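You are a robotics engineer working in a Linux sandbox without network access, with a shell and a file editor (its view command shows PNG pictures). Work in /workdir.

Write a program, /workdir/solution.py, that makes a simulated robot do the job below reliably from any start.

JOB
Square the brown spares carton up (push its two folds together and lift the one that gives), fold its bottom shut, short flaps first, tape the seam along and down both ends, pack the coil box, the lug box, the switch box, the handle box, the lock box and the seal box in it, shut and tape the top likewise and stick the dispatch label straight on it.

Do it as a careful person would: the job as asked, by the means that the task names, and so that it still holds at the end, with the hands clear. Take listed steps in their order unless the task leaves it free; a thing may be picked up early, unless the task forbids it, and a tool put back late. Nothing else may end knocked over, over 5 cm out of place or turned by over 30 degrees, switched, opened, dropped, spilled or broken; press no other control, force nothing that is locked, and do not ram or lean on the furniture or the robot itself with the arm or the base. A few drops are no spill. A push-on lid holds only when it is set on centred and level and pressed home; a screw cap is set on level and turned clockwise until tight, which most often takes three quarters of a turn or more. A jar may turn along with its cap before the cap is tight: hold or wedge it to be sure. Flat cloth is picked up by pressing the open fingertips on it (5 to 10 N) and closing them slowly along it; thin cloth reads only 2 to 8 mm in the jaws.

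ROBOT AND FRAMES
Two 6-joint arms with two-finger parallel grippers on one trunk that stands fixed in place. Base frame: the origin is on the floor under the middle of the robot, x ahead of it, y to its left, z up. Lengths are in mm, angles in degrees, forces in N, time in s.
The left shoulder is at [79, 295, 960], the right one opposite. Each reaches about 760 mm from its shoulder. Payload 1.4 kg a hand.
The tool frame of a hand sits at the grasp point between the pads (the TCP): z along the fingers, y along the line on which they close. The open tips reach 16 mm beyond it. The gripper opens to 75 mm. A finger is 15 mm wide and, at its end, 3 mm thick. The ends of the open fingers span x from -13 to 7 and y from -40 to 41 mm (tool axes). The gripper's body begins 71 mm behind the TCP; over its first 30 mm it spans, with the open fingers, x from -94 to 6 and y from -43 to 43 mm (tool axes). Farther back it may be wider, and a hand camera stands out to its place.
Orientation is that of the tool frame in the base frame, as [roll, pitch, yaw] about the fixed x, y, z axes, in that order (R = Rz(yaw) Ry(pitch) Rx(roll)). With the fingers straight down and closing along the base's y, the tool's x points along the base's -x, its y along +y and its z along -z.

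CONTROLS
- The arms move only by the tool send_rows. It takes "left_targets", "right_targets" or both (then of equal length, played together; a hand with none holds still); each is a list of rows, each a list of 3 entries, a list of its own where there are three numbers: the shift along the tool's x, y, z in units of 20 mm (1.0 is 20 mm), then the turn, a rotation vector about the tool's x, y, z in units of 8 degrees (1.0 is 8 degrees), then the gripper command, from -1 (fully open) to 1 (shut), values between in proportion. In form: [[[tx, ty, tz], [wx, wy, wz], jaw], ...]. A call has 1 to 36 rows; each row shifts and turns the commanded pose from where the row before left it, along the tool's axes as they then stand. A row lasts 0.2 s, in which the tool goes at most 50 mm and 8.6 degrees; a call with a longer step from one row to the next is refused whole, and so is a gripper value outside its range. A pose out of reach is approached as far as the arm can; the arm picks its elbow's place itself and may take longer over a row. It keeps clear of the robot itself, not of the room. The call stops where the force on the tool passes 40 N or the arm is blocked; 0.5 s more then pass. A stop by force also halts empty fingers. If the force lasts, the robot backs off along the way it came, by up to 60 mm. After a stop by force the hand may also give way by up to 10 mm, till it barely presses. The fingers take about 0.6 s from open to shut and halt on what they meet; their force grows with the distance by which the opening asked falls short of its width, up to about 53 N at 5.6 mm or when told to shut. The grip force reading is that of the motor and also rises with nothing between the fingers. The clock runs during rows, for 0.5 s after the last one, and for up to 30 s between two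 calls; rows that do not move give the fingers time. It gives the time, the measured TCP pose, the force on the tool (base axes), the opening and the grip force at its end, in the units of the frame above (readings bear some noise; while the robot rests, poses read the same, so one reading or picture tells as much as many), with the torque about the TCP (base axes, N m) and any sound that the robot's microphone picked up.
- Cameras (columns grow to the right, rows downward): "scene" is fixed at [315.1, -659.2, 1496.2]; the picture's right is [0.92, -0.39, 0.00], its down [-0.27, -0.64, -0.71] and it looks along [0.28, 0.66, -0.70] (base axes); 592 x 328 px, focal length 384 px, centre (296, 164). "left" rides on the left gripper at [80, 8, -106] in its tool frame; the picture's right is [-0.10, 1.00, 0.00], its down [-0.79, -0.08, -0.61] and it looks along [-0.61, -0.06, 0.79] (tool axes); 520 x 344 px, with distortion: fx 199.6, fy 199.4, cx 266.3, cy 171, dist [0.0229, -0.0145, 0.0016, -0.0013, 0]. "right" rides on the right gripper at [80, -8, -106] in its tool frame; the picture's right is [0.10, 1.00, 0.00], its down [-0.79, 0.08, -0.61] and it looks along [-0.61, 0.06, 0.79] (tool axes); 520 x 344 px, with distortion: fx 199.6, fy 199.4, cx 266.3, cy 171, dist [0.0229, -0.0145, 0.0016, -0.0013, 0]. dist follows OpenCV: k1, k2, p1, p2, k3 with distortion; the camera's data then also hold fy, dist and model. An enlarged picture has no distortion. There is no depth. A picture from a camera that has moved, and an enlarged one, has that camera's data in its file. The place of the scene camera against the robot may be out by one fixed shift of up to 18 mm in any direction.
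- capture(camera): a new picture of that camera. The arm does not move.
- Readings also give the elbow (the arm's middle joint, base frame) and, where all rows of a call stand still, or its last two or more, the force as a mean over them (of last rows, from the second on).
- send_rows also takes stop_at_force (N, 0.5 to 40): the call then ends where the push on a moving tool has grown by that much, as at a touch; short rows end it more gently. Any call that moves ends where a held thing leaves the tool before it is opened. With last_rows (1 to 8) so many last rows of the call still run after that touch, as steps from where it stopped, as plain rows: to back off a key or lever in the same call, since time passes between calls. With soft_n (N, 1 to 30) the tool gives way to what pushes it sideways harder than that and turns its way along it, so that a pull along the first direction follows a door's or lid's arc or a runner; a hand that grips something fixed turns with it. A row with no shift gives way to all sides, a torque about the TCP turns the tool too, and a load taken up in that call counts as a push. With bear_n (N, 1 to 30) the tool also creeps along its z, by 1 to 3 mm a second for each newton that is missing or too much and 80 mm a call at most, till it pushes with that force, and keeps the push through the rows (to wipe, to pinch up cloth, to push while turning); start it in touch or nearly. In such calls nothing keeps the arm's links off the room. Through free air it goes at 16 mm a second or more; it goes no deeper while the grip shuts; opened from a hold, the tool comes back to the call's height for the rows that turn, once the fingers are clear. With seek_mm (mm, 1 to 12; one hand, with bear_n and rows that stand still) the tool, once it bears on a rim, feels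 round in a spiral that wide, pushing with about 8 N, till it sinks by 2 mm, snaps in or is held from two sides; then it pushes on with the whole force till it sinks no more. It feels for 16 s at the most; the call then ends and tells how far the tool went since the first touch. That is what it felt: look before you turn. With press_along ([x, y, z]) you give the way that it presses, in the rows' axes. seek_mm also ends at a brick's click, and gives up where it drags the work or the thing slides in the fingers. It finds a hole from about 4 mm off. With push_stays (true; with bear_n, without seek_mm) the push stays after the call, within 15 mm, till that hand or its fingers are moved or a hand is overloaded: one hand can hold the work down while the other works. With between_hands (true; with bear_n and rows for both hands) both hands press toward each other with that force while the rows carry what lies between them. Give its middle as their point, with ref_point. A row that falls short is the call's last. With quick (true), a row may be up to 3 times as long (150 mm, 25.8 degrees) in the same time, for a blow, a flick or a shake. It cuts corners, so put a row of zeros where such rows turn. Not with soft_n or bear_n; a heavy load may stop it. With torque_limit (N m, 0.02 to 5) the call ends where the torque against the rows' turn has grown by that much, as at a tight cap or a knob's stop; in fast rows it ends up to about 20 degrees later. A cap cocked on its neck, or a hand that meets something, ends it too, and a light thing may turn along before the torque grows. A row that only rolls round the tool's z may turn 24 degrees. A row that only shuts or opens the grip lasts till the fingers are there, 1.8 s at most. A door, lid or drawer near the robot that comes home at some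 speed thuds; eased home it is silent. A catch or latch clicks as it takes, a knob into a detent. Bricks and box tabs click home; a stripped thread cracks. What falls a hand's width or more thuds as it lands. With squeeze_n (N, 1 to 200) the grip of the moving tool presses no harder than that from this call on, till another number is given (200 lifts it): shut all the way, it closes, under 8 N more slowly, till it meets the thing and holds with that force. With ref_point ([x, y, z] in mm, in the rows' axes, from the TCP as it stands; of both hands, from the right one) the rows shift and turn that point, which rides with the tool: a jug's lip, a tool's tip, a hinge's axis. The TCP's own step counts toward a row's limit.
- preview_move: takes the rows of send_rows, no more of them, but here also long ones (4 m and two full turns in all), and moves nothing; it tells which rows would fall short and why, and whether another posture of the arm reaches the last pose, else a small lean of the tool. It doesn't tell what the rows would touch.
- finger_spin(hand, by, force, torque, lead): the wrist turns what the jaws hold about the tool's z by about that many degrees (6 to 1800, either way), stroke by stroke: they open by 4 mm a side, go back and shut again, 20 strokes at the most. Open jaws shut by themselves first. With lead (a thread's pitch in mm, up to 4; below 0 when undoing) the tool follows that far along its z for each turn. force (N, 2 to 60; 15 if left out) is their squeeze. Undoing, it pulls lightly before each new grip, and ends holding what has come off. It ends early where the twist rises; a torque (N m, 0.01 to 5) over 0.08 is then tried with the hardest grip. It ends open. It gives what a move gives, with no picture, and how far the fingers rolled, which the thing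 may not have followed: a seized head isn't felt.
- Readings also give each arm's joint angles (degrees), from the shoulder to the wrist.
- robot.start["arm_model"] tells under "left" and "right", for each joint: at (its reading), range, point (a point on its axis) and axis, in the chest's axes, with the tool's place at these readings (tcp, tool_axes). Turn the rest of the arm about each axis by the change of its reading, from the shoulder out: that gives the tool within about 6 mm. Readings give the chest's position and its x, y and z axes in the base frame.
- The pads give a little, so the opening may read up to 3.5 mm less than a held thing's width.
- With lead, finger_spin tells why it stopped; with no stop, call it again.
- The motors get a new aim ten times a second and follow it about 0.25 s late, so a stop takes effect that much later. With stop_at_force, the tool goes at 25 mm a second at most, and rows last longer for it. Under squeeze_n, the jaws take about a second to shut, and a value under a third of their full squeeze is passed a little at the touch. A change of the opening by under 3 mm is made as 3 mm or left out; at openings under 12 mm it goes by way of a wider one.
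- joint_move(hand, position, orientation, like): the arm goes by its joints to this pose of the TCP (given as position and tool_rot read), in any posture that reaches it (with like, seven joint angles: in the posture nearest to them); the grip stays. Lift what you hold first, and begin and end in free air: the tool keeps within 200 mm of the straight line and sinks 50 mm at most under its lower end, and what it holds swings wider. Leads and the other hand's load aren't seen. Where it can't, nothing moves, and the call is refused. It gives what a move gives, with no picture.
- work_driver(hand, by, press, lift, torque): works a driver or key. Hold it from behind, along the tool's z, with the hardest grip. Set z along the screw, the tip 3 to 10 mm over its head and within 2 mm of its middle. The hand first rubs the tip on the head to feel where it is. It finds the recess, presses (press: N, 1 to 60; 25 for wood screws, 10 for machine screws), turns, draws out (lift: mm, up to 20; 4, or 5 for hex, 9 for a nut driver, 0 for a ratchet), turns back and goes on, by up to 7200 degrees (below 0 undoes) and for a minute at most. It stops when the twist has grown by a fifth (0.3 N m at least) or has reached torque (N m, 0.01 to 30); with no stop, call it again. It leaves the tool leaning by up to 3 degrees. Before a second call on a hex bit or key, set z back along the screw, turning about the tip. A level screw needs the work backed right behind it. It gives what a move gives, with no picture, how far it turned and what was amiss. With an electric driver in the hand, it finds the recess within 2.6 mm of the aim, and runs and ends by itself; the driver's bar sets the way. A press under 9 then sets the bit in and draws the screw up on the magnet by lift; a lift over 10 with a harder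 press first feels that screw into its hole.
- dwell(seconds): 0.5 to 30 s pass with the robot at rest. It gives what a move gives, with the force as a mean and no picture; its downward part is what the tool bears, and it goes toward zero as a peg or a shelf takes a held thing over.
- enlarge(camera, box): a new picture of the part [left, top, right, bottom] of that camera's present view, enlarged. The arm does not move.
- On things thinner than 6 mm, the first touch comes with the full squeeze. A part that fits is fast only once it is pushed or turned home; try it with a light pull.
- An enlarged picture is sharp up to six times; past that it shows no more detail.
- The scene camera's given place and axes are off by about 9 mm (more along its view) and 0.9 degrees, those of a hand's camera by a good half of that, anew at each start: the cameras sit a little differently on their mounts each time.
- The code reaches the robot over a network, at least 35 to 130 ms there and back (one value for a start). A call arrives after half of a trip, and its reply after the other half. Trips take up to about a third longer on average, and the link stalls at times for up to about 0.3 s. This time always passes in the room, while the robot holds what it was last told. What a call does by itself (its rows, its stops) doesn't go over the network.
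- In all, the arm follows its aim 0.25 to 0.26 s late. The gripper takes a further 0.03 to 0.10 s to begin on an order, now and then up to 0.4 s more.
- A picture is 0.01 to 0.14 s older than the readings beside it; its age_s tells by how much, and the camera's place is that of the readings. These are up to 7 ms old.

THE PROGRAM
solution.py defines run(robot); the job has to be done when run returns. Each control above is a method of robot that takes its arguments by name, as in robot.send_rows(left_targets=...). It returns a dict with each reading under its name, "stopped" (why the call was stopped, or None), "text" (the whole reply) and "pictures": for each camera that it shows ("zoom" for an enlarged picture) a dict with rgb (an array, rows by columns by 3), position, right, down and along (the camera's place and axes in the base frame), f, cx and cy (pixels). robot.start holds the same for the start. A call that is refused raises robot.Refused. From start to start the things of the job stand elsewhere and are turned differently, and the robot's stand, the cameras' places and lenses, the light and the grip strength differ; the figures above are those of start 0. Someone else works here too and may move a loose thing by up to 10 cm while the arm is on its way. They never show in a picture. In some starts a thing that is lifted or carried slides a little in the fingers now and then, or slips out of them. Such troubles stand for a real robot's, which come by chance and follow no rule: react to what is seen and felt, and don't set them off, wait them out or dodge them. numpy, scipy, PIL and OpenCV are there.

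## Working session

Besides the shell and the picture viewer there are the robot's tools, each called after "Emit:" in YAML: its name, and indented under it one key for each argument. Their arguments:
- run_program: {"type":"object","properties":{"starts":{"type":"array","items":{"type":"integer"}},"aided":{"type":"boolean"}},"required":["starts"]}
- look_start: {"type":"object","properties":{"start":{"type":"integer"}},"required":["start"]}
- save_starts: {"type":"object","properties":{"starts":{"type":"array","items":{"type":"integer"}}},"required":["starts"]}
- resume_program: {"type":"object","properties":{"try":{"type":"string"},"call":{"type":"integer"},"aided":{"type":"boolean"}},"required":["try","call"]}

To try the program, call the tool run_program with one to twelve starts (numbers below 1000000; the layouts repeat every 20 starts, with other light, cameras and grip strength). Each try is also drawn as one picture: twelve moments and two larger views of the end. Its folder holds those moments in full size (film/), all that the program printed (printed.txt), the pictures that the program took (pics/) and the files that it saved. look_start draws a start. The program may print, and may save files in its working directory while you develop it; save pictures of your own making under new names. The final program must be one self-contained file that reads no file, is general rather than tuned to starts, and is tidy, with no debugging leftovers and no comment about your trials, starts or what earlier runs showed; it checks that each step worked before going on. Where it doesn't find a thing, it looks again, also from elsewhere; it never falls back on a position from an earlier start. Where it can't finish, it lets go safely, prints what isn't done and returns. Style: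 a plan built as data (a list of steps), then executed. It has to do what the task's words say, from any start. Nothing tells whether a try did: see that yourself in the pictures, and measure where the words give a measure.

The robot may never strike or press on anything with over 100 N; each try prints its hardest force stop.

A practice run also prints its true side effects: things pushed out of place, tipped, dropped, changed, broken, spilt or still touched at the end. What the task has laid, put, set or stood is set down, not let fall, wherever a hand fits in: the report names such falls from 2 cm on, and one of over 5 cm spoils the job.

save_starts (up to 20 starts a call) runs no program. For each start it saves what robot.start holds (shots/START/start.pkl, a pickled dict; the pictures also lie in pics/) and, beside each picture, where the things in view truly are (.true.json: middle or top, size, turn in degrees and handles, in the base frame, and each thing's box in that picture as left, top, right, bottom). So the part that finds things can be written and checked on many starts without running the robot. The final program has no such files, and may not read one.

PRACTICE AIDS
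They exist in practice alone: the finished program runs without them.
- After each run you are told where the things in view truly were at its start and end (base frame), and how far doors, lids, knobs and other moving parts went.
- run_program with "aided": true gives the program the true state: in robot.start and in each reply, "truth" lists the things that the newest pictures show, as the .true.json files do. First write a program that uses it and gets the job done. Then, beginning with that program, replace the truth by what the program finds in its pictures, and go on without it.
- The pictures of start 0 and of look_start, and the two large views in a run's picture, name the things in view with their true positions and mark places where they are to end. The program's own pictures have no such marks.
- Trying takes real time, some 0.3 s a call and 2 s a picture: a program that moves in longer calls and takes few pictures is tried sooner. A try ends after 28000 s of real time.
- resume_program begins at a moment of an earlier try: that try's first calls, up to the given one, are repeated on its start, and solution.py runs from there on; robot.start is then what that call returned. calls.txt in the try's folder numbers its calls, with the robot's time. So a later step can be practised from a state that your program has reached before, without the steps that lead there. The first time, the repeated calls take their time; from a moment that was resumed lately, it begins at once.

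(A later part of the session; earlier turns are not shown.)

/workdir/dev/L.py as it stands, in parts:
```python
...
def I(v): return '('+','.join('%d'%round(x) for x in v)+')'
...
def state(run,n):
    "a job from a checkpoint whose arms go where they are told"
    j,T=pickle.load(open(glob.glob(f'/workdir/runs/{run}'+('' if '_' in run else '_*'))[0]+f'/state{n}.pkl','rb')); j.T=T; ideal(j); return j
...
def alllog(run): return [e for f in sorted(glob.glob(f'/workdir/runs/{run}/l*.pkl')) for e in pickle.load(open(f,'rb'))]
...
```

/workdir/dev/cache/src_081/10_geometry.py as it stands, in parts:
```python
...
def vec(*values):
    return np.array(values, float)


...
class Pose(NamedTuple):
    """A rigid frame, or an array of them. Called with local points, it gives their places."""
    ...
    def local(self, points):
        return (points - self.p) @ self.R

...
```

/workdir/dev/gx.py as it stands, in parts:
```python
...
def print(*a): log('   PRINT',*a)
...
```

```bash
cd /workdir/dev; sed -n '/== 24/,/== 26/p' /workdir/runs/081_start50/log.txt | cut -c1-220; grep -n "T[0-9]" /workdir/runs/0[78]*/log.txt | grep -o -E "runs/[0-9a-z_]+|[a-z]{2}\([-0-9,]+\)-?[0-9]+ T[0-9]+" | paste - - | awk '{k=$1 substr($2,1,2); if(!(k in s)){s[k]=1; print}}'; cat src/50_boxes.py src/75_packing.py
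```

```text
== 24 pack the lock box  #711
   seen (376,-63,-89) corner 88  (0,0,0,0) | true lw=87 c(469,-63,792) -89 90
   carton err (0,-1) in: co(3,-33,-3)2/(-1,-35) lu(8,33,-2)1/(5,31) sw(-73,-32,-1)-1/(-72,-32) ha(-69,30,-1)-1/(-74,29) lo(79,-31,7)-88 T90/(78,-35)
CHECKPOINT 761  MB 262 t 1312.2
== 25 pack the seal box  #761
   seen (377,-62,-89) corner 88  (0,0,0,0) | true lw=87 c(469,-63,792) -89 90
   carton err (1,0) in: co(3,-33,-3)2/(0,-36) lu(8,33,-2)1/(6,30) sw(-73,-32,-1)-1/(-70,-33) ha(-69,30,-1)-1/(-74,27) lo(79,-31,7)-88 T90/(78,-35) se(74,30,-1)1/(72,27)
CHECKPOINT 795  MB 262 t 1359.0
== 26 fold the short top flaps  #795
runs/072_start26	ha(-62,25,14)-4 T25
runs/072_start26	lu(8,32,-2)-2 T4
ha(-64,24,14)-4 T25	runs/072_start26
lu(8,33,-2)-2 T4	ha(-63,25,14)-4 T25
ha(-63,25,14)-3 T25	runs/072_start26
ha(-64,25,13)-2 T24	runs/072_start26
ha(-64,26,13)-2 T24	runs/075_start45
co(2,-27,-2)3 T4	runs/075_start45
lu(8,31,-2)-1 T4	runs/079_start40
lu(11,34,-2)0 T4	runs/079_start40
lu(12,35,-2)-1 T4	runs/079_start40
lu(12,35,-2)0 T4	runs/081_start47
sw(-65,-32,14)4 T40	runs/081_start47
sw(-67,-37,14)-2 T38	runs/081_start47
sw(-67,-36,14)-3 T38	runs/081_start47
sw(-67,-35,14)-1 T37	runs/081_start47
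lo(79,-31,7)-88 T90	runs/081_start50
lo(79,-32,7)-87 T90	runs/081_start50
lo(79,-32,7)-82 T90	runs/081_start50
lo(79,-32,7)-86 T90	runs/081_start50
lo(73,-8,3)89 T90	runs/081_start50
lo(78,-33,7)-84 T90	runs/081_start50
lu(11,29,-2)0 T4	runs/081_start56
lu(11,30,-2)0 T4	runs/081_start56
lu(12,29,-2)0 T4	runs/081_start56
lu(9,33,-2)4 T4	runs/081_start56
# ------------------------------------------------------------------------------------------------------- boxes

BOX_SQUEEZE = 12


class HeldBox(NamedTuple):
    """A box in the jaws: the way by which it was taken, how it stood, and its foot in the tool frame."""
    name: str
    way: Way
    stood: Cuboid
    foot: Pose


def note_boxes(job, views, names=BOXES):
    """Bring the places of the boxes on the table up to date."""
    cells = np.stack([MAP_X, MAP_Y, np.full_like(MAP_X, TABLE + 20), np.zeros_like(MAP_X)], axis=-1)[:, :, None]
    fixtures = [block for name in ('gun', 'feeder', 'card') if name in job.things for block in job.things[name].blocks()]
    region = (clearance(cells, fixtures) > 15) & (MAP_X > job.edge) & (MAP_X < job.things['card'].x)
    region &= (MAP_Y < job.left_end - 5) & (MAP_Y > job.gun_place.y + 150)
    for name in names:
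        elsewhere = name in job.packed or any(arm.load.box and arm.load.box.name == name for arm in job.arms)
        likelihood = 1 + (remoteness(job.things.pop(name)) < 130) if name in job.things else 1
        box = None if elsewhere else find_box(views, name, likelihood * region, screen=job.carton.hull)
        if box:
            job.things[name] = box


def grasps(arm, box, leans=(0, 10, 20, 30, 40, 50, 60), tilts=(0, -8, 8, -16, 16)):
    """Ways to come down on a box, best with the first lean; their note is the width that the jaws will meet."""
    for quarter, lean, tilt, play in itertools.product(range(4), leans, tilts, (22, 13)):
        width, heading = box.size[1 - quarter % 2], box.yaw + 90 * quarter
        if width + play <= OPEN:
            R = fingers(heading, lean) @ spin(X, tilt)
            point = box.foot(spin(Z, 90 * quarter) @ (-min(lean, 40) / 5, 0, max(box.size[2] - 12, 16)))
            grasp = Aim.at(point, R, part=TIP - 9 * Z)
            cost = 0.3 * abs(lean - leans[0]) / np.ptp(leans) + abs(tilt) / 25 + 0.3 * (play < 20) + 0.2 * (width > min(box.size[:2]))
            yield Way(arm, [grasp.shifted(50 * Z - 20 * R[:, 2]), grasp], width + play, cost, width)


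def every_grasp(job, box):
    return [way for arm in job.arms for way in grasps(arm, box)]


def locate_box(job, name):
    """Look for a box on the table: where it was, and then from other sides."""
    if name in job.things:
        note_boxes(job, job.look(job.things[name], 130), [name])
    views = []
    for q in SURVEY[[7, 0, 4, 6]]:
        if name not in job.things:
            job.rest(job.right)
            job.swing(job.left, mirrored(job.left, q))
            views += [job.cameras.take(camera) for camera in (None, *job.arms)]
            note_boxes(job, views, [name])
    if name not in job.things:
        raise Trouble(f'the {name} box is not in view')
    return job.things[name]


def pick_box(job, name, ways_to):
    """Take a box up in the best of the ways that `ways_to` gives; gives the arm that holds it."""
    for _ in range(4):
        planned = job.things[name]
        way = needed(job.choose(ways_to(planned), [name]), f'take the {name} box')
        job.begin(way)
        box = locate_box(job, name)
        box = replace(box, yaw=planned.yaw + wrap(box.yaw - planned.yaw, 180))
        if box.size == planned.size and box.is_near(planned, 12, 10) and way.arm.is_at(way.aims[0]):
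            break
    else:
        raise Trouble(f'the {name} box does not stay in place')
    arm, (above, grasp) = way.arm, (Aim(box.foot @ planned.foot.inverse() @ aim.pose) for aim in way.aims)
    job.rig.move({arm: [above, above.towards(grasp, 0.6)]})
    job.rig.settle(arm)
    job.rig.move({arm: [grasp]}, 12)
    if not -5 < job.rig.grip(arm, 0, BOX_SQUEEZE) - way.note < 9:
        job.rig.grip(arm, way.gap)
        raise Trouble(f'the jaws missed the {name} box')
    tool = arm.pose
    level = Pose(grasp.pose.p, tool.R @ spin(X, atan(tool.R[2, 1], -tool.R[2, 2])))
    held = level.inverse() @ box.foot
    corners = held(np.stack(grid((-0.27, 0.27), (-0.3, 0.3), [0.5]), axis=-1) * box.size)
    arm.load = Load(tuple((*corner, box.size[2] / 2 + 2) for corner in corners), box=HeldBox(name, way, box, held))
    del job.things[name]
    job.rig.move({arm: [above]}, 20)
    return arm


def put_box(job, way, tolerance=np.inf):
    """Set the held box down at the last aim of a way, let go and draw back along it."""
    arm, down = way.arm, way.aims[-1]
    job.begin(way)
    try:
        for aims in filter(None, (way.aims[1:-1], [down.shifted(12 * Z)])):
            job.rig.move({arm: aims}, 18)
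            job.rig.settle(arm)
        job.rig.move({arm: [down._replace(force=-1.0 * Z)]}, 8)
        if job.rig.opening(arm) < 15:
            raise Trouble('the box has slipped out of the jaws')
        if arm.pose.p[2] > down.pose.p[2] + tolerance:
            raise Trouble('the box has met something on its way down')
        job.rig.grip(arm, way.gap)
        arm.load = Load()
    finally:
        higher = [aim for aim in way.aims[:0:-1] if aim.pose.p[2] > arm.aim.pose.p[2]]
        job.rig.move({arm: higher + way.aims[:1]}, 20)


def merits_at(job, name, way, foot, feet):
    """The merit that a way to the box with a given foot would have if the box stood at each of an array of feet."""
    def moved(chosen):
        places = Pose(feet.p[chosen], feet.R[chosen]) @ foot.inverse()
        return way._replace(aims=[Aim(places @ aim.pose) for aim in way.aims])

    ease = np.zeros(len(feet.p))
    reached = way.arm.margin(moved(slice(None)).joints()).min(axis=0) > 6
    ease[reached] = job.rate(moved(reached), [name], [])
    return np.where(ease > 0, ease - way.cost, -99)


def free_places(job, name, box):
    """Feet for a box with room for the fingers around it, and how well each would do for packing it from there."""
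    x, y = grid(np.arange(job.edge + 45, job.edge + 330, 25), np.arange(job.left_end - 45, -120, -25))
    balls = np.stack([x, y, np.full_like(x, TABLE + 15), np.full_like(x, norm(vec(*box.size[:2])) / 2)], axis=-1)[:, None]
    room = clearance(balls, job.obstacles(name))
    spots, yaw = grid(np.flatnonzero(room > 8), np.arange(0, 360, 20))
    feet = Pose(balls[spots, 0, :3] - 15 * Z, spin(Z, yaw))
    onward = np.max([merits_at(job, name, way, box.foot, feet) for way in packing_grasps(job, name, box, [0])], axis=0)
    worth = np.clip(onward, -0.3, 0.8) + np.minimum(room[spots], 28) / 50 - norm(feet.p[:, :2] - (job.edge + 60, 100)) / 400
    unfit = (clearance(balls[spots], work_zone(job)) < 3) | is_remote(job, feet.p + 15 * X)
    return feet, worth - 3 * unfit * job.carton.lying


def set_box_down(job, arm):
    """Set the box that a hand holds on the best place of the table."""
    name, taken, box, held = arm.load.box
    feet, worth = free_places(job, name, box)

    def way_to(place):
        down = Aim(place.foot @ held.inverse())
        return taken._replace(aims=[down.shifted(55 * Z), down])

    merits = worth + merits_at(job, name, way_to(box), box.foot, feet)
    if merits.max(initial=-99) > -50:
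        (x, y, _), R = feet.p[merits.argmax()], feet.R[merits.argmax()]
        box = box.moved_to(x, y, atan(R[1, 0], R[0, 0]))
    put_box(job, way_to(box))
    job.things[name] = box
    job.rest(arm)


def move_box(job, name):
    """Move a box to where it is out of the way and handier for packing."""
    def ways_to(box):
        feet, worth = free_places(job, name, box)
        rated = [(job.merit([way], [name]), way) for way in every_grasp(job, box)]
        best = -50
        for merit, way in sorted(rated, key=lambda pair: -pair[0]):
            if merit + worth.max(initial=-99) > best + 0.3:
                onward = np.max(worth + merits_at(job, name, way._replace(cost=1), box.foot, feet))
                best = max(best, merit + onward)
                yield way._replace(cost=way.cost - onward)

    set_box_down(job, pick_box(job, name, ways_to))


def is_remote(job, points):
    """Whether places are beyond the left hand's reach, so that the standing carton would cut them off."""
    return norm((points - job.left.base)[..., :2]) > 615


def boxes_in_the_way(job):
    def has_to_go(name, box):
        if is_remote(job, box.foot.p) and job.merit(every_grasp(job, box), [name]) > -9:
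            return True
        return box.room(work_zone(job)) < 0

    return sorted((name for name in BOXES if has_to_go(name, job.things[name])), key=lambda name: job.things[name].x)


def work_zone(job):
    """The room that the carton and the left hand need."""
    opening = job.stations['opening']
    shapes = [(slid(job.carton, opening, share), 8) for share in (0.25, 0.5, 0.75)]
    shapes += [(shape, 22) for shape in (opening.bent(130), *job.stations.values())]
    return [Block(shape.hull.pose, shape.hull.half + margin) for shape, margin in shapes]


def make_room(job):
    for _ in BOXES:
        for name in boxes_in_the_way(job)[:1]:
            move_box(job, name)


def room_made(job):
    job.rest()
    note_boxes(job, [job.cameras.take(camera) for camera in (None, *job.arms)])
    for name in BOXES.keys() - job.things.keys():
        locate_box(job, name)
    return not boxes_in_the_way(job)


# ----------------------------------------------------------------------------------------------------- packing

FLOOR = 6.0


class Slot(NamedTuple):
    """A box's place in the carton, the hand that reaches it, and how that hand has to lean to fit in."""
    along: float
    across: float
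    hand: str
    lean: float


SLOTS = {'coil': Slot(0, -33, 'right', 0), 'lug': Slot(7, 33, 'right', -2),
         'switch': Slot(-79, -31, 'right', 36), 'handle': Slot(-75, 31, 'right', 34),
         'lock': Slot(78, -31, 'left', 37), 'seal': Slot(81, 31, 'left', 37)}
# Height above a slot, shift towards the seam, shift backward for each degree of lean, and share of any extra lean.
DESCENT = ((190, 15, 1.5, 1), (140, 15, 0.25, 1), (95, 15, 0.25, 0.8), (52, 15, 0.25, 0.4), (44, 3, 0.03, 0), (0, 0, 0, 0))


def packing_ways(job, slot, box, held):
    """Ways to take a held box down the middle of the carton and aside to its slot."""
    arm, foot, side = getattr(job, slot.hand), job.carton.foot, np.sign(slot.across)
    place = box.moved_to(slot.along, slot.across, 90)
    floor = max([FLOOR] + [other.raised + other.size[2] for other in job.packed.values() if place.overlap(other) > 0.1])
    R = foot.R @ spin(X, 6 * side) @ fingers(90 - 90 * arm.side, slot.lean)
    corners = (Pose(R=R) @ held @ box.foot.inverse())(box.solids()[0])
    down = Pose(foot((slot.along, slot.across, floor)) - (*corners.mean(axis=0)[:2], corners[:, 2].min()), R)
    for lean in np.linspace(slot.lean, 38, 4):
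        aims = [Aim(down.shifted(foot.R @ (-arm.side * back * slot.lean, -side * inward, height))
                    @ Pose(-90 * Z, spin(Y, share * (slot.lean - lean))) @ Pose(90 * Z))
                for height, inward, back, share in DESCENT]
        yield Way(arm, aims, job.rig.opening(arm) + 11, lean / 100, replace(place, raised=floor))


def packing_grasps(job, name, box, *tilts):
    """Ways to take a box across its narrow side as its slot calls for."""
    slot = SLOTS[name]
    ways = grasps(getattr(job, slot.hand), box, slot.lean + vec(0, 6, -6, 12), *tilts)
    return [way for way in ways if way.note == min(box.size[:2])]


def pack(job, name):
    if job.attempt > 1:
        job.things.pop(name, None)    # look for it afresh
    for least in (0.45, 0, -9):
        if job.merit(packing_grasps(job, name, locate_box(job, name)), [name]) > least:
            break
        move_box(job, name)
    held = pick_box(job, name, lambda box: packing_grasps(job, name, box)).load.box
    way = needed(job.choose(packing_ways(job, SLOTS[name], held.stood, held.foot), ['carton'], []), f'put the {name} box in')
    put_box(job, way, 9 + 3 * job.attempt)
    job.packed[name] = way.note


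def look_inside(job):
    """Bring the list of the boxes in the carton up to date."""
    carton, arm = job.carton, job.right
    ways = [Way(arm, [Aim.at(carton.foot((90, -15, 305)), carton.foot.R @ fingers(180 + toe, lean), part=arm.mount.p)],
                OPEN, lean / 20) for lean in (-12, -4) for toe in (0, 15)]
    job.begin(needed(job.choose(ways), 'look into the carton'))
    views = [job.cameras.take(arm)]
    job.rig.grip(arm, 0)    # shut, the fingers hide another part of the floor
    views.append(job.cameras.take(arm))
    cells = carton.foot.local(np.stack([MAP_X, MAP_Y, np.full_like(MAP_X, TABLE)], axis=-1))
    inside = (abs(cells[..., :2]) < (LENGTH / 2, WIDTH / 2)).all(axis=-1)
    for name in BOXES.keys() - job.things.keys():
        box = find_box(views, name, inside, job.packed[name].raised if name in job.packed else FLOOR)
        job.packed.pop(name, None)
        if box:
            job.packed[name] = box.moved_to(*carton.foot.local(box.foot.p)[:2], box.yaw - carton.yaw)


def packed(job, name):
    see_carton(job)
    look_inside(job)
    job.rest()
    return name in job.packed
```

```bash
cd /workdir/dev; cat src/25_things.py
```

```text
# ------------------------------------------------------------------------------------------------------ things

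LENGTH, WIDTH, BOARD, FLAP, SLOT = 220.0, 150.0, 3.5, 76.0, 2.5    # the carton; length and width are inner ones
LONG_HINGE, SHORT_HINGE = 50.5, 47.0                              # from the carton's middle to the flaps' creases
WALLS = ('front', 'right', 'back', 'left')
BOXES = {'coil': ('yellow', (52, 70, 38)), 'lug': ('green', (46, 66, 34)), 'switch': ('blue', (40, 58, 30)),
         'handle': ('red', (36, 74, 28)), 'lock': ('orange', (42, 50, 26)), 'seal': ('purple', (34, 48, 24))}
LABEL_SIZE = vec(76, 114, 1)
FEEDER_SIZE = vec(120, 118, 75)
ROLL_RADIUS, ROLLER_RADIUS, TAPE_WIDTH = 53.0, 12.0, 48.0
ROLLER = vec(104, -60, 0)    # in the tape gun's frame, whose origin is the middle of the roll


@dataclass(frozen=True)
class Thing:
    """Something that stands on the table."""
    x: float = 0.0
    y: float = 0.0
    yaw: float = 0.0

    @property
    def foot(self):
        return Pose(vec(self.x, self.y, TABLE), spin(Z, self.yaw))

    def blocks(self):
        raise NotImplementedError

    def solids(self):
        """Convex sets of points that together give its silhouette."""
        return [block.corners() for block in self.blocks()]

    def room(self, blocks):
        """How far it is from some blocks."""
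        shares = np.stack(grid(*[np.linspace(-1, 1, 7)] * 3), axis=-1)
        points = np.concatenate([own.pose(own.half * shares) for own in self.blocks()])
        return min(block.distance(points).min() for block in blocks)

    def moved_to(self, x, y, yaw):
        return replace(self, x=x, y=y, yaw=yaw)

    def towards(self, other, share):
        x, y, _ = self.foot.towards(other.foot, share).p
        return self.moved_to(x, y, self.yaw + share * wrap(other.yaw - self.yaw))

    def is_near(self, other, length, angle):
        return bool((self.foot.distance(other.foot) < (length, angle)).all())


@dataclass(frozen=True)
class Cuboid(Thing):
    size: tuple = ()
    raised: float = 0.0

    @property
    def middle(self):
        return self.foot.shifted((self.raised + self.size[2] / 2) * Z)

    def blocks(self):
        return [Block(self.middle, vec(*self.size) / 2)]

    def overlap(self, other):
        """The share of its ground plan that lies in another's."""
        shares = np.linspace(-0.45, 0.45, 10)
        points = other.foot.local(self.foot(np.stack(grid(shares, shares, [0]), axis=-1) * self.size))
        return (abs(points) <= vec(*other.size) / 2).all(axis=1).mean()


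@dataclass(frozen=True)
class Card(Thing):
    """The instruction card, by the middle of its lower edge."""

    def blocks(self):
        return [Block.between((0, -210, 0), (6, 210, 328), self.foot @ Pose(R=spin(Y, 36)))]


@dataclass(frozen=True)
class Gun(Thing):
    """The tape gun: x from the handle towards the roller. It belongs on its side, but may have rolled over in a fall."""
    roll: float = 0.0
    rise: float = 0.0    # how far its handle is up, as when it stands on its head or leans on something

    @property
    def middle(self):
        turned = Pose(R=spin(Y, self.rise) @ spin(X, self.roll) @ spin(Z, np.interp(self.roll, (-180, -90, 0, 90, 180), (0, -20, 0, 6, 0))))
        points = np.concatenate([*self.outline(turned), turned(ROLLER - ROLLER_RADIUS * Y + np.outer((-29, 29), Z))])
        return self.foot @ turned.shifted(-points[:, 2].min() * Z)

    @property
    def on_edge(self):
        return bool(abs(sin(self.roll)) > 0.7)

    def is_near(self, other, length, angle):
        return self.roll == other.roll and super().is_near(other, length, angle)

    @staticmethod
    def parts(frame):
        """The handle, the head and the roll."""
        spans = [((-191, -41, -14), (-63, -13, 14)), ((50, -72, -29), (116, -25, 29)),
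                 ((-53, -34, -29), (53, 34, 29)), ((-34, -53, -29), (34, 53, 29))]
        return [Block.between(low, high, frame) for low, high in spans]

    @staticmethod
    def outline(frame):
        """The handle and the roll as solids."""
        turn, z = grid(np.arange(0, 360, 15), (-TAPE_WIDTH / 2, TAPE_WIDTH / 2))
        return [Gun.parts(frame)[0].corners(), frame(np.column_stack([ROLL_RADIUS * cos(turn), ROLL_RADIUS * sin(turn), z]))]

    def blocks(self):
        return self.parts(self.middle)

    def solids(self):
        middle = self.middle
        tape = [(x, y, z) for x, y in ((20, -49), (100, -72), (116, -62), (104, -48)) for z in (-24, 24)]
        return self.outline(middle) + [middle(tape)] * self.on_edge


@dataclass(frozen=True)
class Carton(Thing):
    """The carton, by its middle. Its x runs along the long walls and its z towards the end that is worked on.

    That end faces up, or the robot while the carton lies on its front wall. Its flaps' angles go by their
    walls' names, from 0 (in line with the wall) to 90 (shut); `lower` is the angle of the other end's flaps.
    """
    corner: float = 2.0    # the angle between front and left wall
    lying: bool = True
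    lower: float = 0.0
    front: float = 0.0
    right: float = 0.0
    back: float = 0.0
    left: float = 0.0

    @property
    def middle(self):
        if self.lying:
            return self.foot @ Pose((BOARD + WIDTH / 2 * sin(self.corner)) * Z, spin(X, 90))
        return self.foot.shifted((LONG_HINGE + max(FLAP * cos(self.lower), BOARD / 2)) * Z)

    @property
    def lid(self):
        """The middle of the outer face that the shut long flaps make."""
        return self.middle @ Pose((LONG_HINGE + BOARD / 2) * Z)

    @property
    def hull(self):
        slant = WIDTH / 2 * vec(abs(cos(self.corner)), sin(self.corner), 0)
        return Block(self.middle, slant + (LENGTH / 2 + 2 * BOARD, BOARD, LONG_HINGE + FLAP))

    def bent(self, corner):
        """The lying carton with its walls at another angle and its front wall where it was."""
        x, y, _ = self.foot(WIDTH / 2 * (cos(corner) - cos(self.corner)) * X)
        return replace(self, x=x, y=y, corner=corner)

    def tipped(self):
        """The carton after a quarter turn that takes its top away from the robot."""
        if self.lying:
            return replace(self, lying=False)
        return replace(self, lying=True, lower=self.front, **dict.fromkeys(WALLS, self.lower))

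    @property
    def is_rigid(self):
        return 90 in (self.lower, self.front)

    @property
    def centre_of_mass(self):
        blocks = self.blocks(Pose())
        return np.average([block.pose.p for block in blocks], axis=0, weights=[block.half.prod() for block in blocks])

    def wall(self, name):
        """A wall's frame in the carton's (y inward), half its length and half its height."""
        side = WIDTH * vec(cos(self.corner), sin(self.corner), 0)
        flip = spin(Z, 180 * (name in ('back', 'left')))
        if name in ('front', 'back'):
            return Pose(flip @ -side / 2, flip) @ Pose(-BOARD / 2 * Y), LENGTH / 2, LONG_HINGE
        return Pose(flip @ X * LENGTH / 2, flip @ spin(Z, self.corner)) @ Pose(-BOARD / 2 * Y), WIDTH / 2, SHORT_HINGE

    def flap(self, name, angle):
        """An upper flap's frame: on its crease, y inward and z along the flap."""
        frame, _, hinge = self.wall(name)
        return self.middle @ frame @ Pose(hinge * Z, spin(X, -angle))

    def blocks(self, middle=None):
        middle, blocks = middle or self.middle, []
        for name in WALLS:
            frame, half, hinge = self.wall(name)
            frame = middle @ frame
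            blocks.append(Block(frame, vec(half, BOARD / 2, hinge)))
            for height, angle in ((hinge, getattr(self, name)), (-hinge, 180 - self.lower)):
                flap = frame @ Pose(height * Z, spin(X, -angle)) @ Pose(FLAP / 2 * Z)
                blocks.append(Block(flap, vec(half - SLOT, BOARD / 2, FLAP / 2)))
        return blocks


def flat_outline():
    """The outer edges of a flat carton's upper face, anticlockwise, in the frame of its foot."""
    end, fold = (LENGTH + WIDTH) / 2, (WIDTH - LENGTH) / 2
    short, long = SHORT_HINGE + FLAP, LONG_HINGE + FLAP
    half = [((end, 0), (end, SHORT_HINGE)), ((end - SLOT, LONG_HINGE), (end - SLOT, long)),
            ((end - SLOT, long), (fold + SLOT, long)), ((fold - SLOT, short), (SLOT - end, short)),
            ((SLOT - end, short), (SLOT - end, LONG_HINGE)), ((-end, SHORT_HINGE), (-end, 0))]
    edges = np.concatenate([half, np.array(half)[:, ::-1] * (1, -1)])
    height = 2 * BOARD + (np.minimum(edges[..., :1], fold) + end) * sin(Carton.corner)
    return np.concatenate([edges, height], axis=-1)
```

```bash
cd /workdir/dev; cat >> L.py <<'E'
def boxlog(run,name,a,b,h='left'):
    for n,k,r,T in alllog(run):
        if a<=n<=b and k=='send_rows':
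            g=T.get(name+' box'); P=Pose(vec(*r[h+'_position']),Rotation.from_euler('xyz',r[h+'_tool_rot'],degrees=True).as_matrix())
            print(n,r['t'],I(r[h+'_position']),I(r[h+'_ft_force']),r[h+'_finger_gap'],r[h+'_finger_force'],(I(g['centre']),I(P.local(vec(*g['centre']))),g['yaw'],g['tilt']) if g else '',r.get('heard') or '')
E
cat > x_.py <<'E'
exec(open('L.py').read())
boxlog('081_start50','lock',735,761)
E
python x_.py; grep -n -E "^==|!!|EXC" /workdir/runs/081_start47/log.txt | sed -n '/== 21/,/== 22/p' | cut -c1-200
```

```text
735 1273.8 (403,139,819) (0,1,1) 47.5 0.0 ('(403,124,761)', '(26,-5,53)', -154.0, 90) 
736 1274.6 (400,138,816) (-1,0,0) 47.5 0.1 ('(403,124,761)', '(25,-2,51)', -154.0, 90) 
737 1275.8 (401,133,790) (0,-1,-1) 47.5 0.0 ('(403,124,761)', '(11,0,28)', -154.0, 90) 
738 1278.6 (399,133,788) (0,0,-1) 25.5 9.8 ('(402,124,761)', '(10,1,26)', 156.0, 90) 
739 1280.0 (396,147,846) (0,0,-2) 25.5 10.2 ('(397,135,819)', '(8,-1,28)', 151.0, 89) 
740 1283.3 (371,-85,992) (-2,2,-2) 25.5 10.3 ('(378,-88,960)', '(18,9,25)', 177.0, 84) 
741 1284.1 (371,-85,990) (0,-1,0) 25.5 10.2 ('(378,-88,958)', '(19,9,25)', 176.0, 84) 
742 1285.0 (371,-86,986) (0,0,1) 25.5 9.8 ('(377,-90,954)', '(18,8,26)', 178.0, 84) 
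743 1285.8 (370,-86,986) (-1,1,-1) 25.5 9.6 ('(376,-89,955)', '(18,9,25)', 176.0, 84) 
744 1288.6 (356,-142,848) (-1,1,0) 25.5 9.9 ('(365,-142,816)', '(21,11,23)', 180.0, 84) 
745 1289.5 (357,-143,845) (1,-2,-1) 25.5 10.0 ('(366,-143,812)', '(22,12,24)', -180.0, 84) 
746 1290.6 (352,-143,815) (0,0,-1) 25.5 9.6 ('(361,-144,783)', '(21,11,24)', -178.0, 84) 
747 1291.4 (352,-143,811) (0,-1,-1) 25.5 9.5 ('(362,-143,778)', '(22,12,24)', 177.0, 84) 
748 1292.2 (354,-143,812) (0,0,0) 25.5 10.1 ('(363,-143,779)', '(21,12,23)', 177.0, 84) 
749 1293.5 (354,-144,801) (-2,1,1) 25.5 9.4 ('(364,-144,769)', '(21,12,24)', -179.0, 85) 
750 1294.9 (355,-144,801) (0,0,0) 36.5 0.0 ('(362,-144,768)', '(22,9,24)', -87.0, 90) 
751 1298.3 (373,-92,987) (1,-1,0) 36.5 0.1 ('(362,-144,768)', '(108,0,198)', -87.0, 90) 
752 1301.6 (306,205,1088) (0,0,0) 36.5 0.0 ('(362,-144,768)', '(44,-294,372)', -87.0, 90) 
756 1305.4 (306,205,1088) (0,0,0) 36.5 0.1 ('(362,-144,768)', '(44,-295,372)', -87.0, 90) 
758 1307.2 (306,205,1088) (0,-1,0) 36.5 0.0 ('(362,-144,768)', '(44,-295,372)', -87.0, 90) 
760 1311.1 (306,205,1088) (0,0,0) 36.5 0.0 ('(362,-144,768)', '(44,-295,372)', -87.0, 90) 
98:== 21 pack the switch box  #609
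102:== 22 pack the handle box  #655
```

```bash
cd /workdir/dev; cat > x_.py <<'E'
exec(open('L.py').read())
last=None
for n,k,r,T in alllog('081_start50'):
    g=T.get('lock box')
    if g and n<738:
        c=(I(g['centre']),round(g['yaw']),round(g['tilt']))
        if c!=last: print(n,c,r.get('left_finger_gap')); last=c
print(state('081_start50',711).things['lock'])
boxlog('081_start47','switch',625,650,'right')
E
python x_.py; sed -n '1,16p' /workdir/runs/081_start50/log.txt | cut -c1-200; grep -n "def find_box" -A32 src/35_finding.py
```

```text
1 ('(326,67,753)', -156, 0) 0.0
45 ('(377,79,753)', -160, 0) 64.2
50 ('(349,68,763)', -159, 79) 0.0
51 ('(379,78,765)', -167, 65) 63.5
52 ('(369,76,761)', 13, 90) 63.5
83 ('(370,76,761)', 13, 90) 25.8
84 ('(369,77,825)', 134, 90) 25.8
85 ('(400,121,815)', 155, 90) 25.8
86 ('(401,123,817)', -165, 90) 25.8
87 ('(404,122,779)', -37, 91) 25.8
88 ('(403,123,776)', -13, 90) 25.8
89 ('(403,124,762)', 150, 90) 25.8
90 ('(403,124,761)', -154, 90) 47.8
Cuboid(x=np.float64(387.5), y=np.float64(127.0), yaw=np.float64(-11.0), size=(26, 50, 42), raised=0.0)
626 1091.4 (423,216,784) (-1,-2,0) 61.9 0.1 ('(426,221,755)', '(18,-3,24)', 176.0, 0) 
627 1092.6 (425,222,762) (-1,-1,0) 61.9 0.0 ('(426,221,755)', '(5,-2,4)', 176.0, 0) 
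628 1095.2 (426,224,762) (0,0,0) 39.5 8.6 ('(425,220,755)', '(8,0,2)', 170.0, 0) 
629 1096.5 (421,209,816) (2,1,-1) 39.5 8.4 ('(418,208,808)', '(7,3,4)', 170.0, 1) 
630 1100.3 (373,-137,968) (0,0,0) 39.5 8.9 ('(371,-136,967)', '(0,2,2)', -179.0, 14) 
631 1101.1 (373,-138,966) (-1,0,0) 39.5 8.6 ('(371,-137,964)', '(0,1,2)', -179.0, 14) 
632 1103.9 (362,-89,818) (1,0,0) 39.5 7.9 ('(361,-91,816)', '(2,0,1)', -180.0, 14) 
633 1104.7 (360,-86,817) (0,0,0) 39.5 8.7 ('(359,-88,815)', '(2,1,1)', -180.0, 14) 
634 1105.4 (360,-86,820) (1,1,-2) 39.5 8.8 ('(359,-87,817)', '(2,1,2)', 180.0, 14) 
635 1106.4 (359,-82,793) (0,-1,2) 39.3 8.2 ('(358,-85,792)', '(2,1,-1)', 179.0, 16) 
636 1107.2 (359,-83,791) (-2,0,2) 39.3 8.0 ('(358,-84,790)', '(2,1,0)', 178.0, 18) 
637 1107.9 (359,-82,789) (-2,1,3) 39.5 7.9 ('(358,-84,789)', '(1,1,-1)', 179.0, 21) 
638 1108.7 (360,-84,789) (0,1,1) 39.3 7.8 ('(358,-84,788)', '(1,2,0)', 179.0, 22) 
639 1109.8 (359,-84,776) (0,0,5) 39.3 7.8 ('(358,-83,779)', '(-2,1,-2)', 179.0, 38) 
640 1111.1 (359,-85,773) (0,0,1) 50.4 0.0 ('(355,-83,777)', '(-4,5,-1)', -179.0, 39) 
641 1114.5 (369,-139,958) (0,0,-1) 50.4 0.0 ('(354,-83,777)', '(56,-11,182)', -177.0, 40) 
642 1116.9 (370,-139,958) (1,0,-1) 50.4 0.2 ('(354,-83,777)', '(55,-11,182)', -177.0, 40) 
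643 1120.5 (212,-302,1095) (1,-1,0) 50.4 0.0 ('(354,-83,777)', '(-74,191,357)', -177.0, 40) 
647 1123.6 (360,-188,925) (-1,0,1) 75.0 0.0 ('(354,-83,777)', '(-135,4,121)', -177.0, 40) 
648 1124.4 (365,-182,926) (-1,-1,0) 75.0 0.0 ('(354,-83,777)', '(-131,8,122)', -177.0, 40) 
649 1125.1 (365,-183,926) (0,-1,0) 75.0 0.1 ('(354,-83,777)', '(-132,9,122)', -177.0, 40) 
650 1125.9 (363,-184,925) (0,0,0) 75.0 0.1 ('(354,-83,777)', '(-133,6,121)', -177.0, 40) 
== 0 find everything  #0
   edge 240.0 396.0 -896.0 gauge (-16,2,-2) [ 0.1 -0.  -0.7  5.2  1.6  0.4] [ 0.3  0.3 -0.8  4.7  0.3 -0.9]
   seen (425,-289,-73) corner 2 lying (0,0,0,0) | true lw=2 c(419,-220,742) -73 0
CHECKPOINT 38  MB 262 t 85.0
   hands off #38 l(271,228,1074) e(-17,11,-6) F(1,0,0) g0 r(276,-220,1070) e(-12,-3,-9) F(1,0,0) g0 lw=2 c(419,-220,742) -73 0
== 1 make room  #38
   EXC act Trouble('the jaws missed the lock box') #51 ['make_room', 'move_box', 'pick_box']
   PRINT Trouble: the jaws missed the lock box
   seen (425,-289,-73) corner 2 lying (0,0,0,0) | true lw=2 c(419,-220,742) -73 0
   NOT OK
== 1 make room AGAIN 1 #57
   seen (425,-289,-73) corner 2 lying (0,0,0,0) | true lw=2 c(419,-220,742) -73 0
CHECKPOINT 116  MB 262 t 206.9
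== 2 slide the flat carton into reach  #116
   seen (370,-265,-80) corner 2 lying (0,0,0,0) | true lw=2 c(373,-194,742) -81 0
   NOT OK
167:def find_box(views, name, region, raised=0.0, screen=None):
168-    """A box that lies in a region of the map, on whichever side; None if none is seen."""
169-    colour, size = BOXES[name]
170-    chart = smoothed(colour_map(views, colour, raised + size[2] / 2, screen) * region, 14)
171-    evidence = Evidence(views, colour, 'shade' if raised else 'table', printed='pale dark')
172-    shapes = [tuple(size[axis] for axis in order) for order in ((0, 1, 2), (2, 1, 0), (2, 0, 1))]
173-    while chart.max() > 0.06:
174-        x, y, _ = peak(chart)
175-        fits = [evidence.fit([Cuboid(x, y, yaw, shape, raised)], rounds=2, x=6, y=6, yaw=14)
176-                for shape in shapes for yaw in range(-90, 90, 45)]
177-        box = evidence.fit(fits, rounds=3, x=2, y=2, yaw=4)
178-        if evidence.support(box) > 0.6 and region.flat[remoteness(box).argmin()]:
179-            return box
180-        chart *= remoteness(Thing(x, y)) > 60
181-    return None
182-
183-
```

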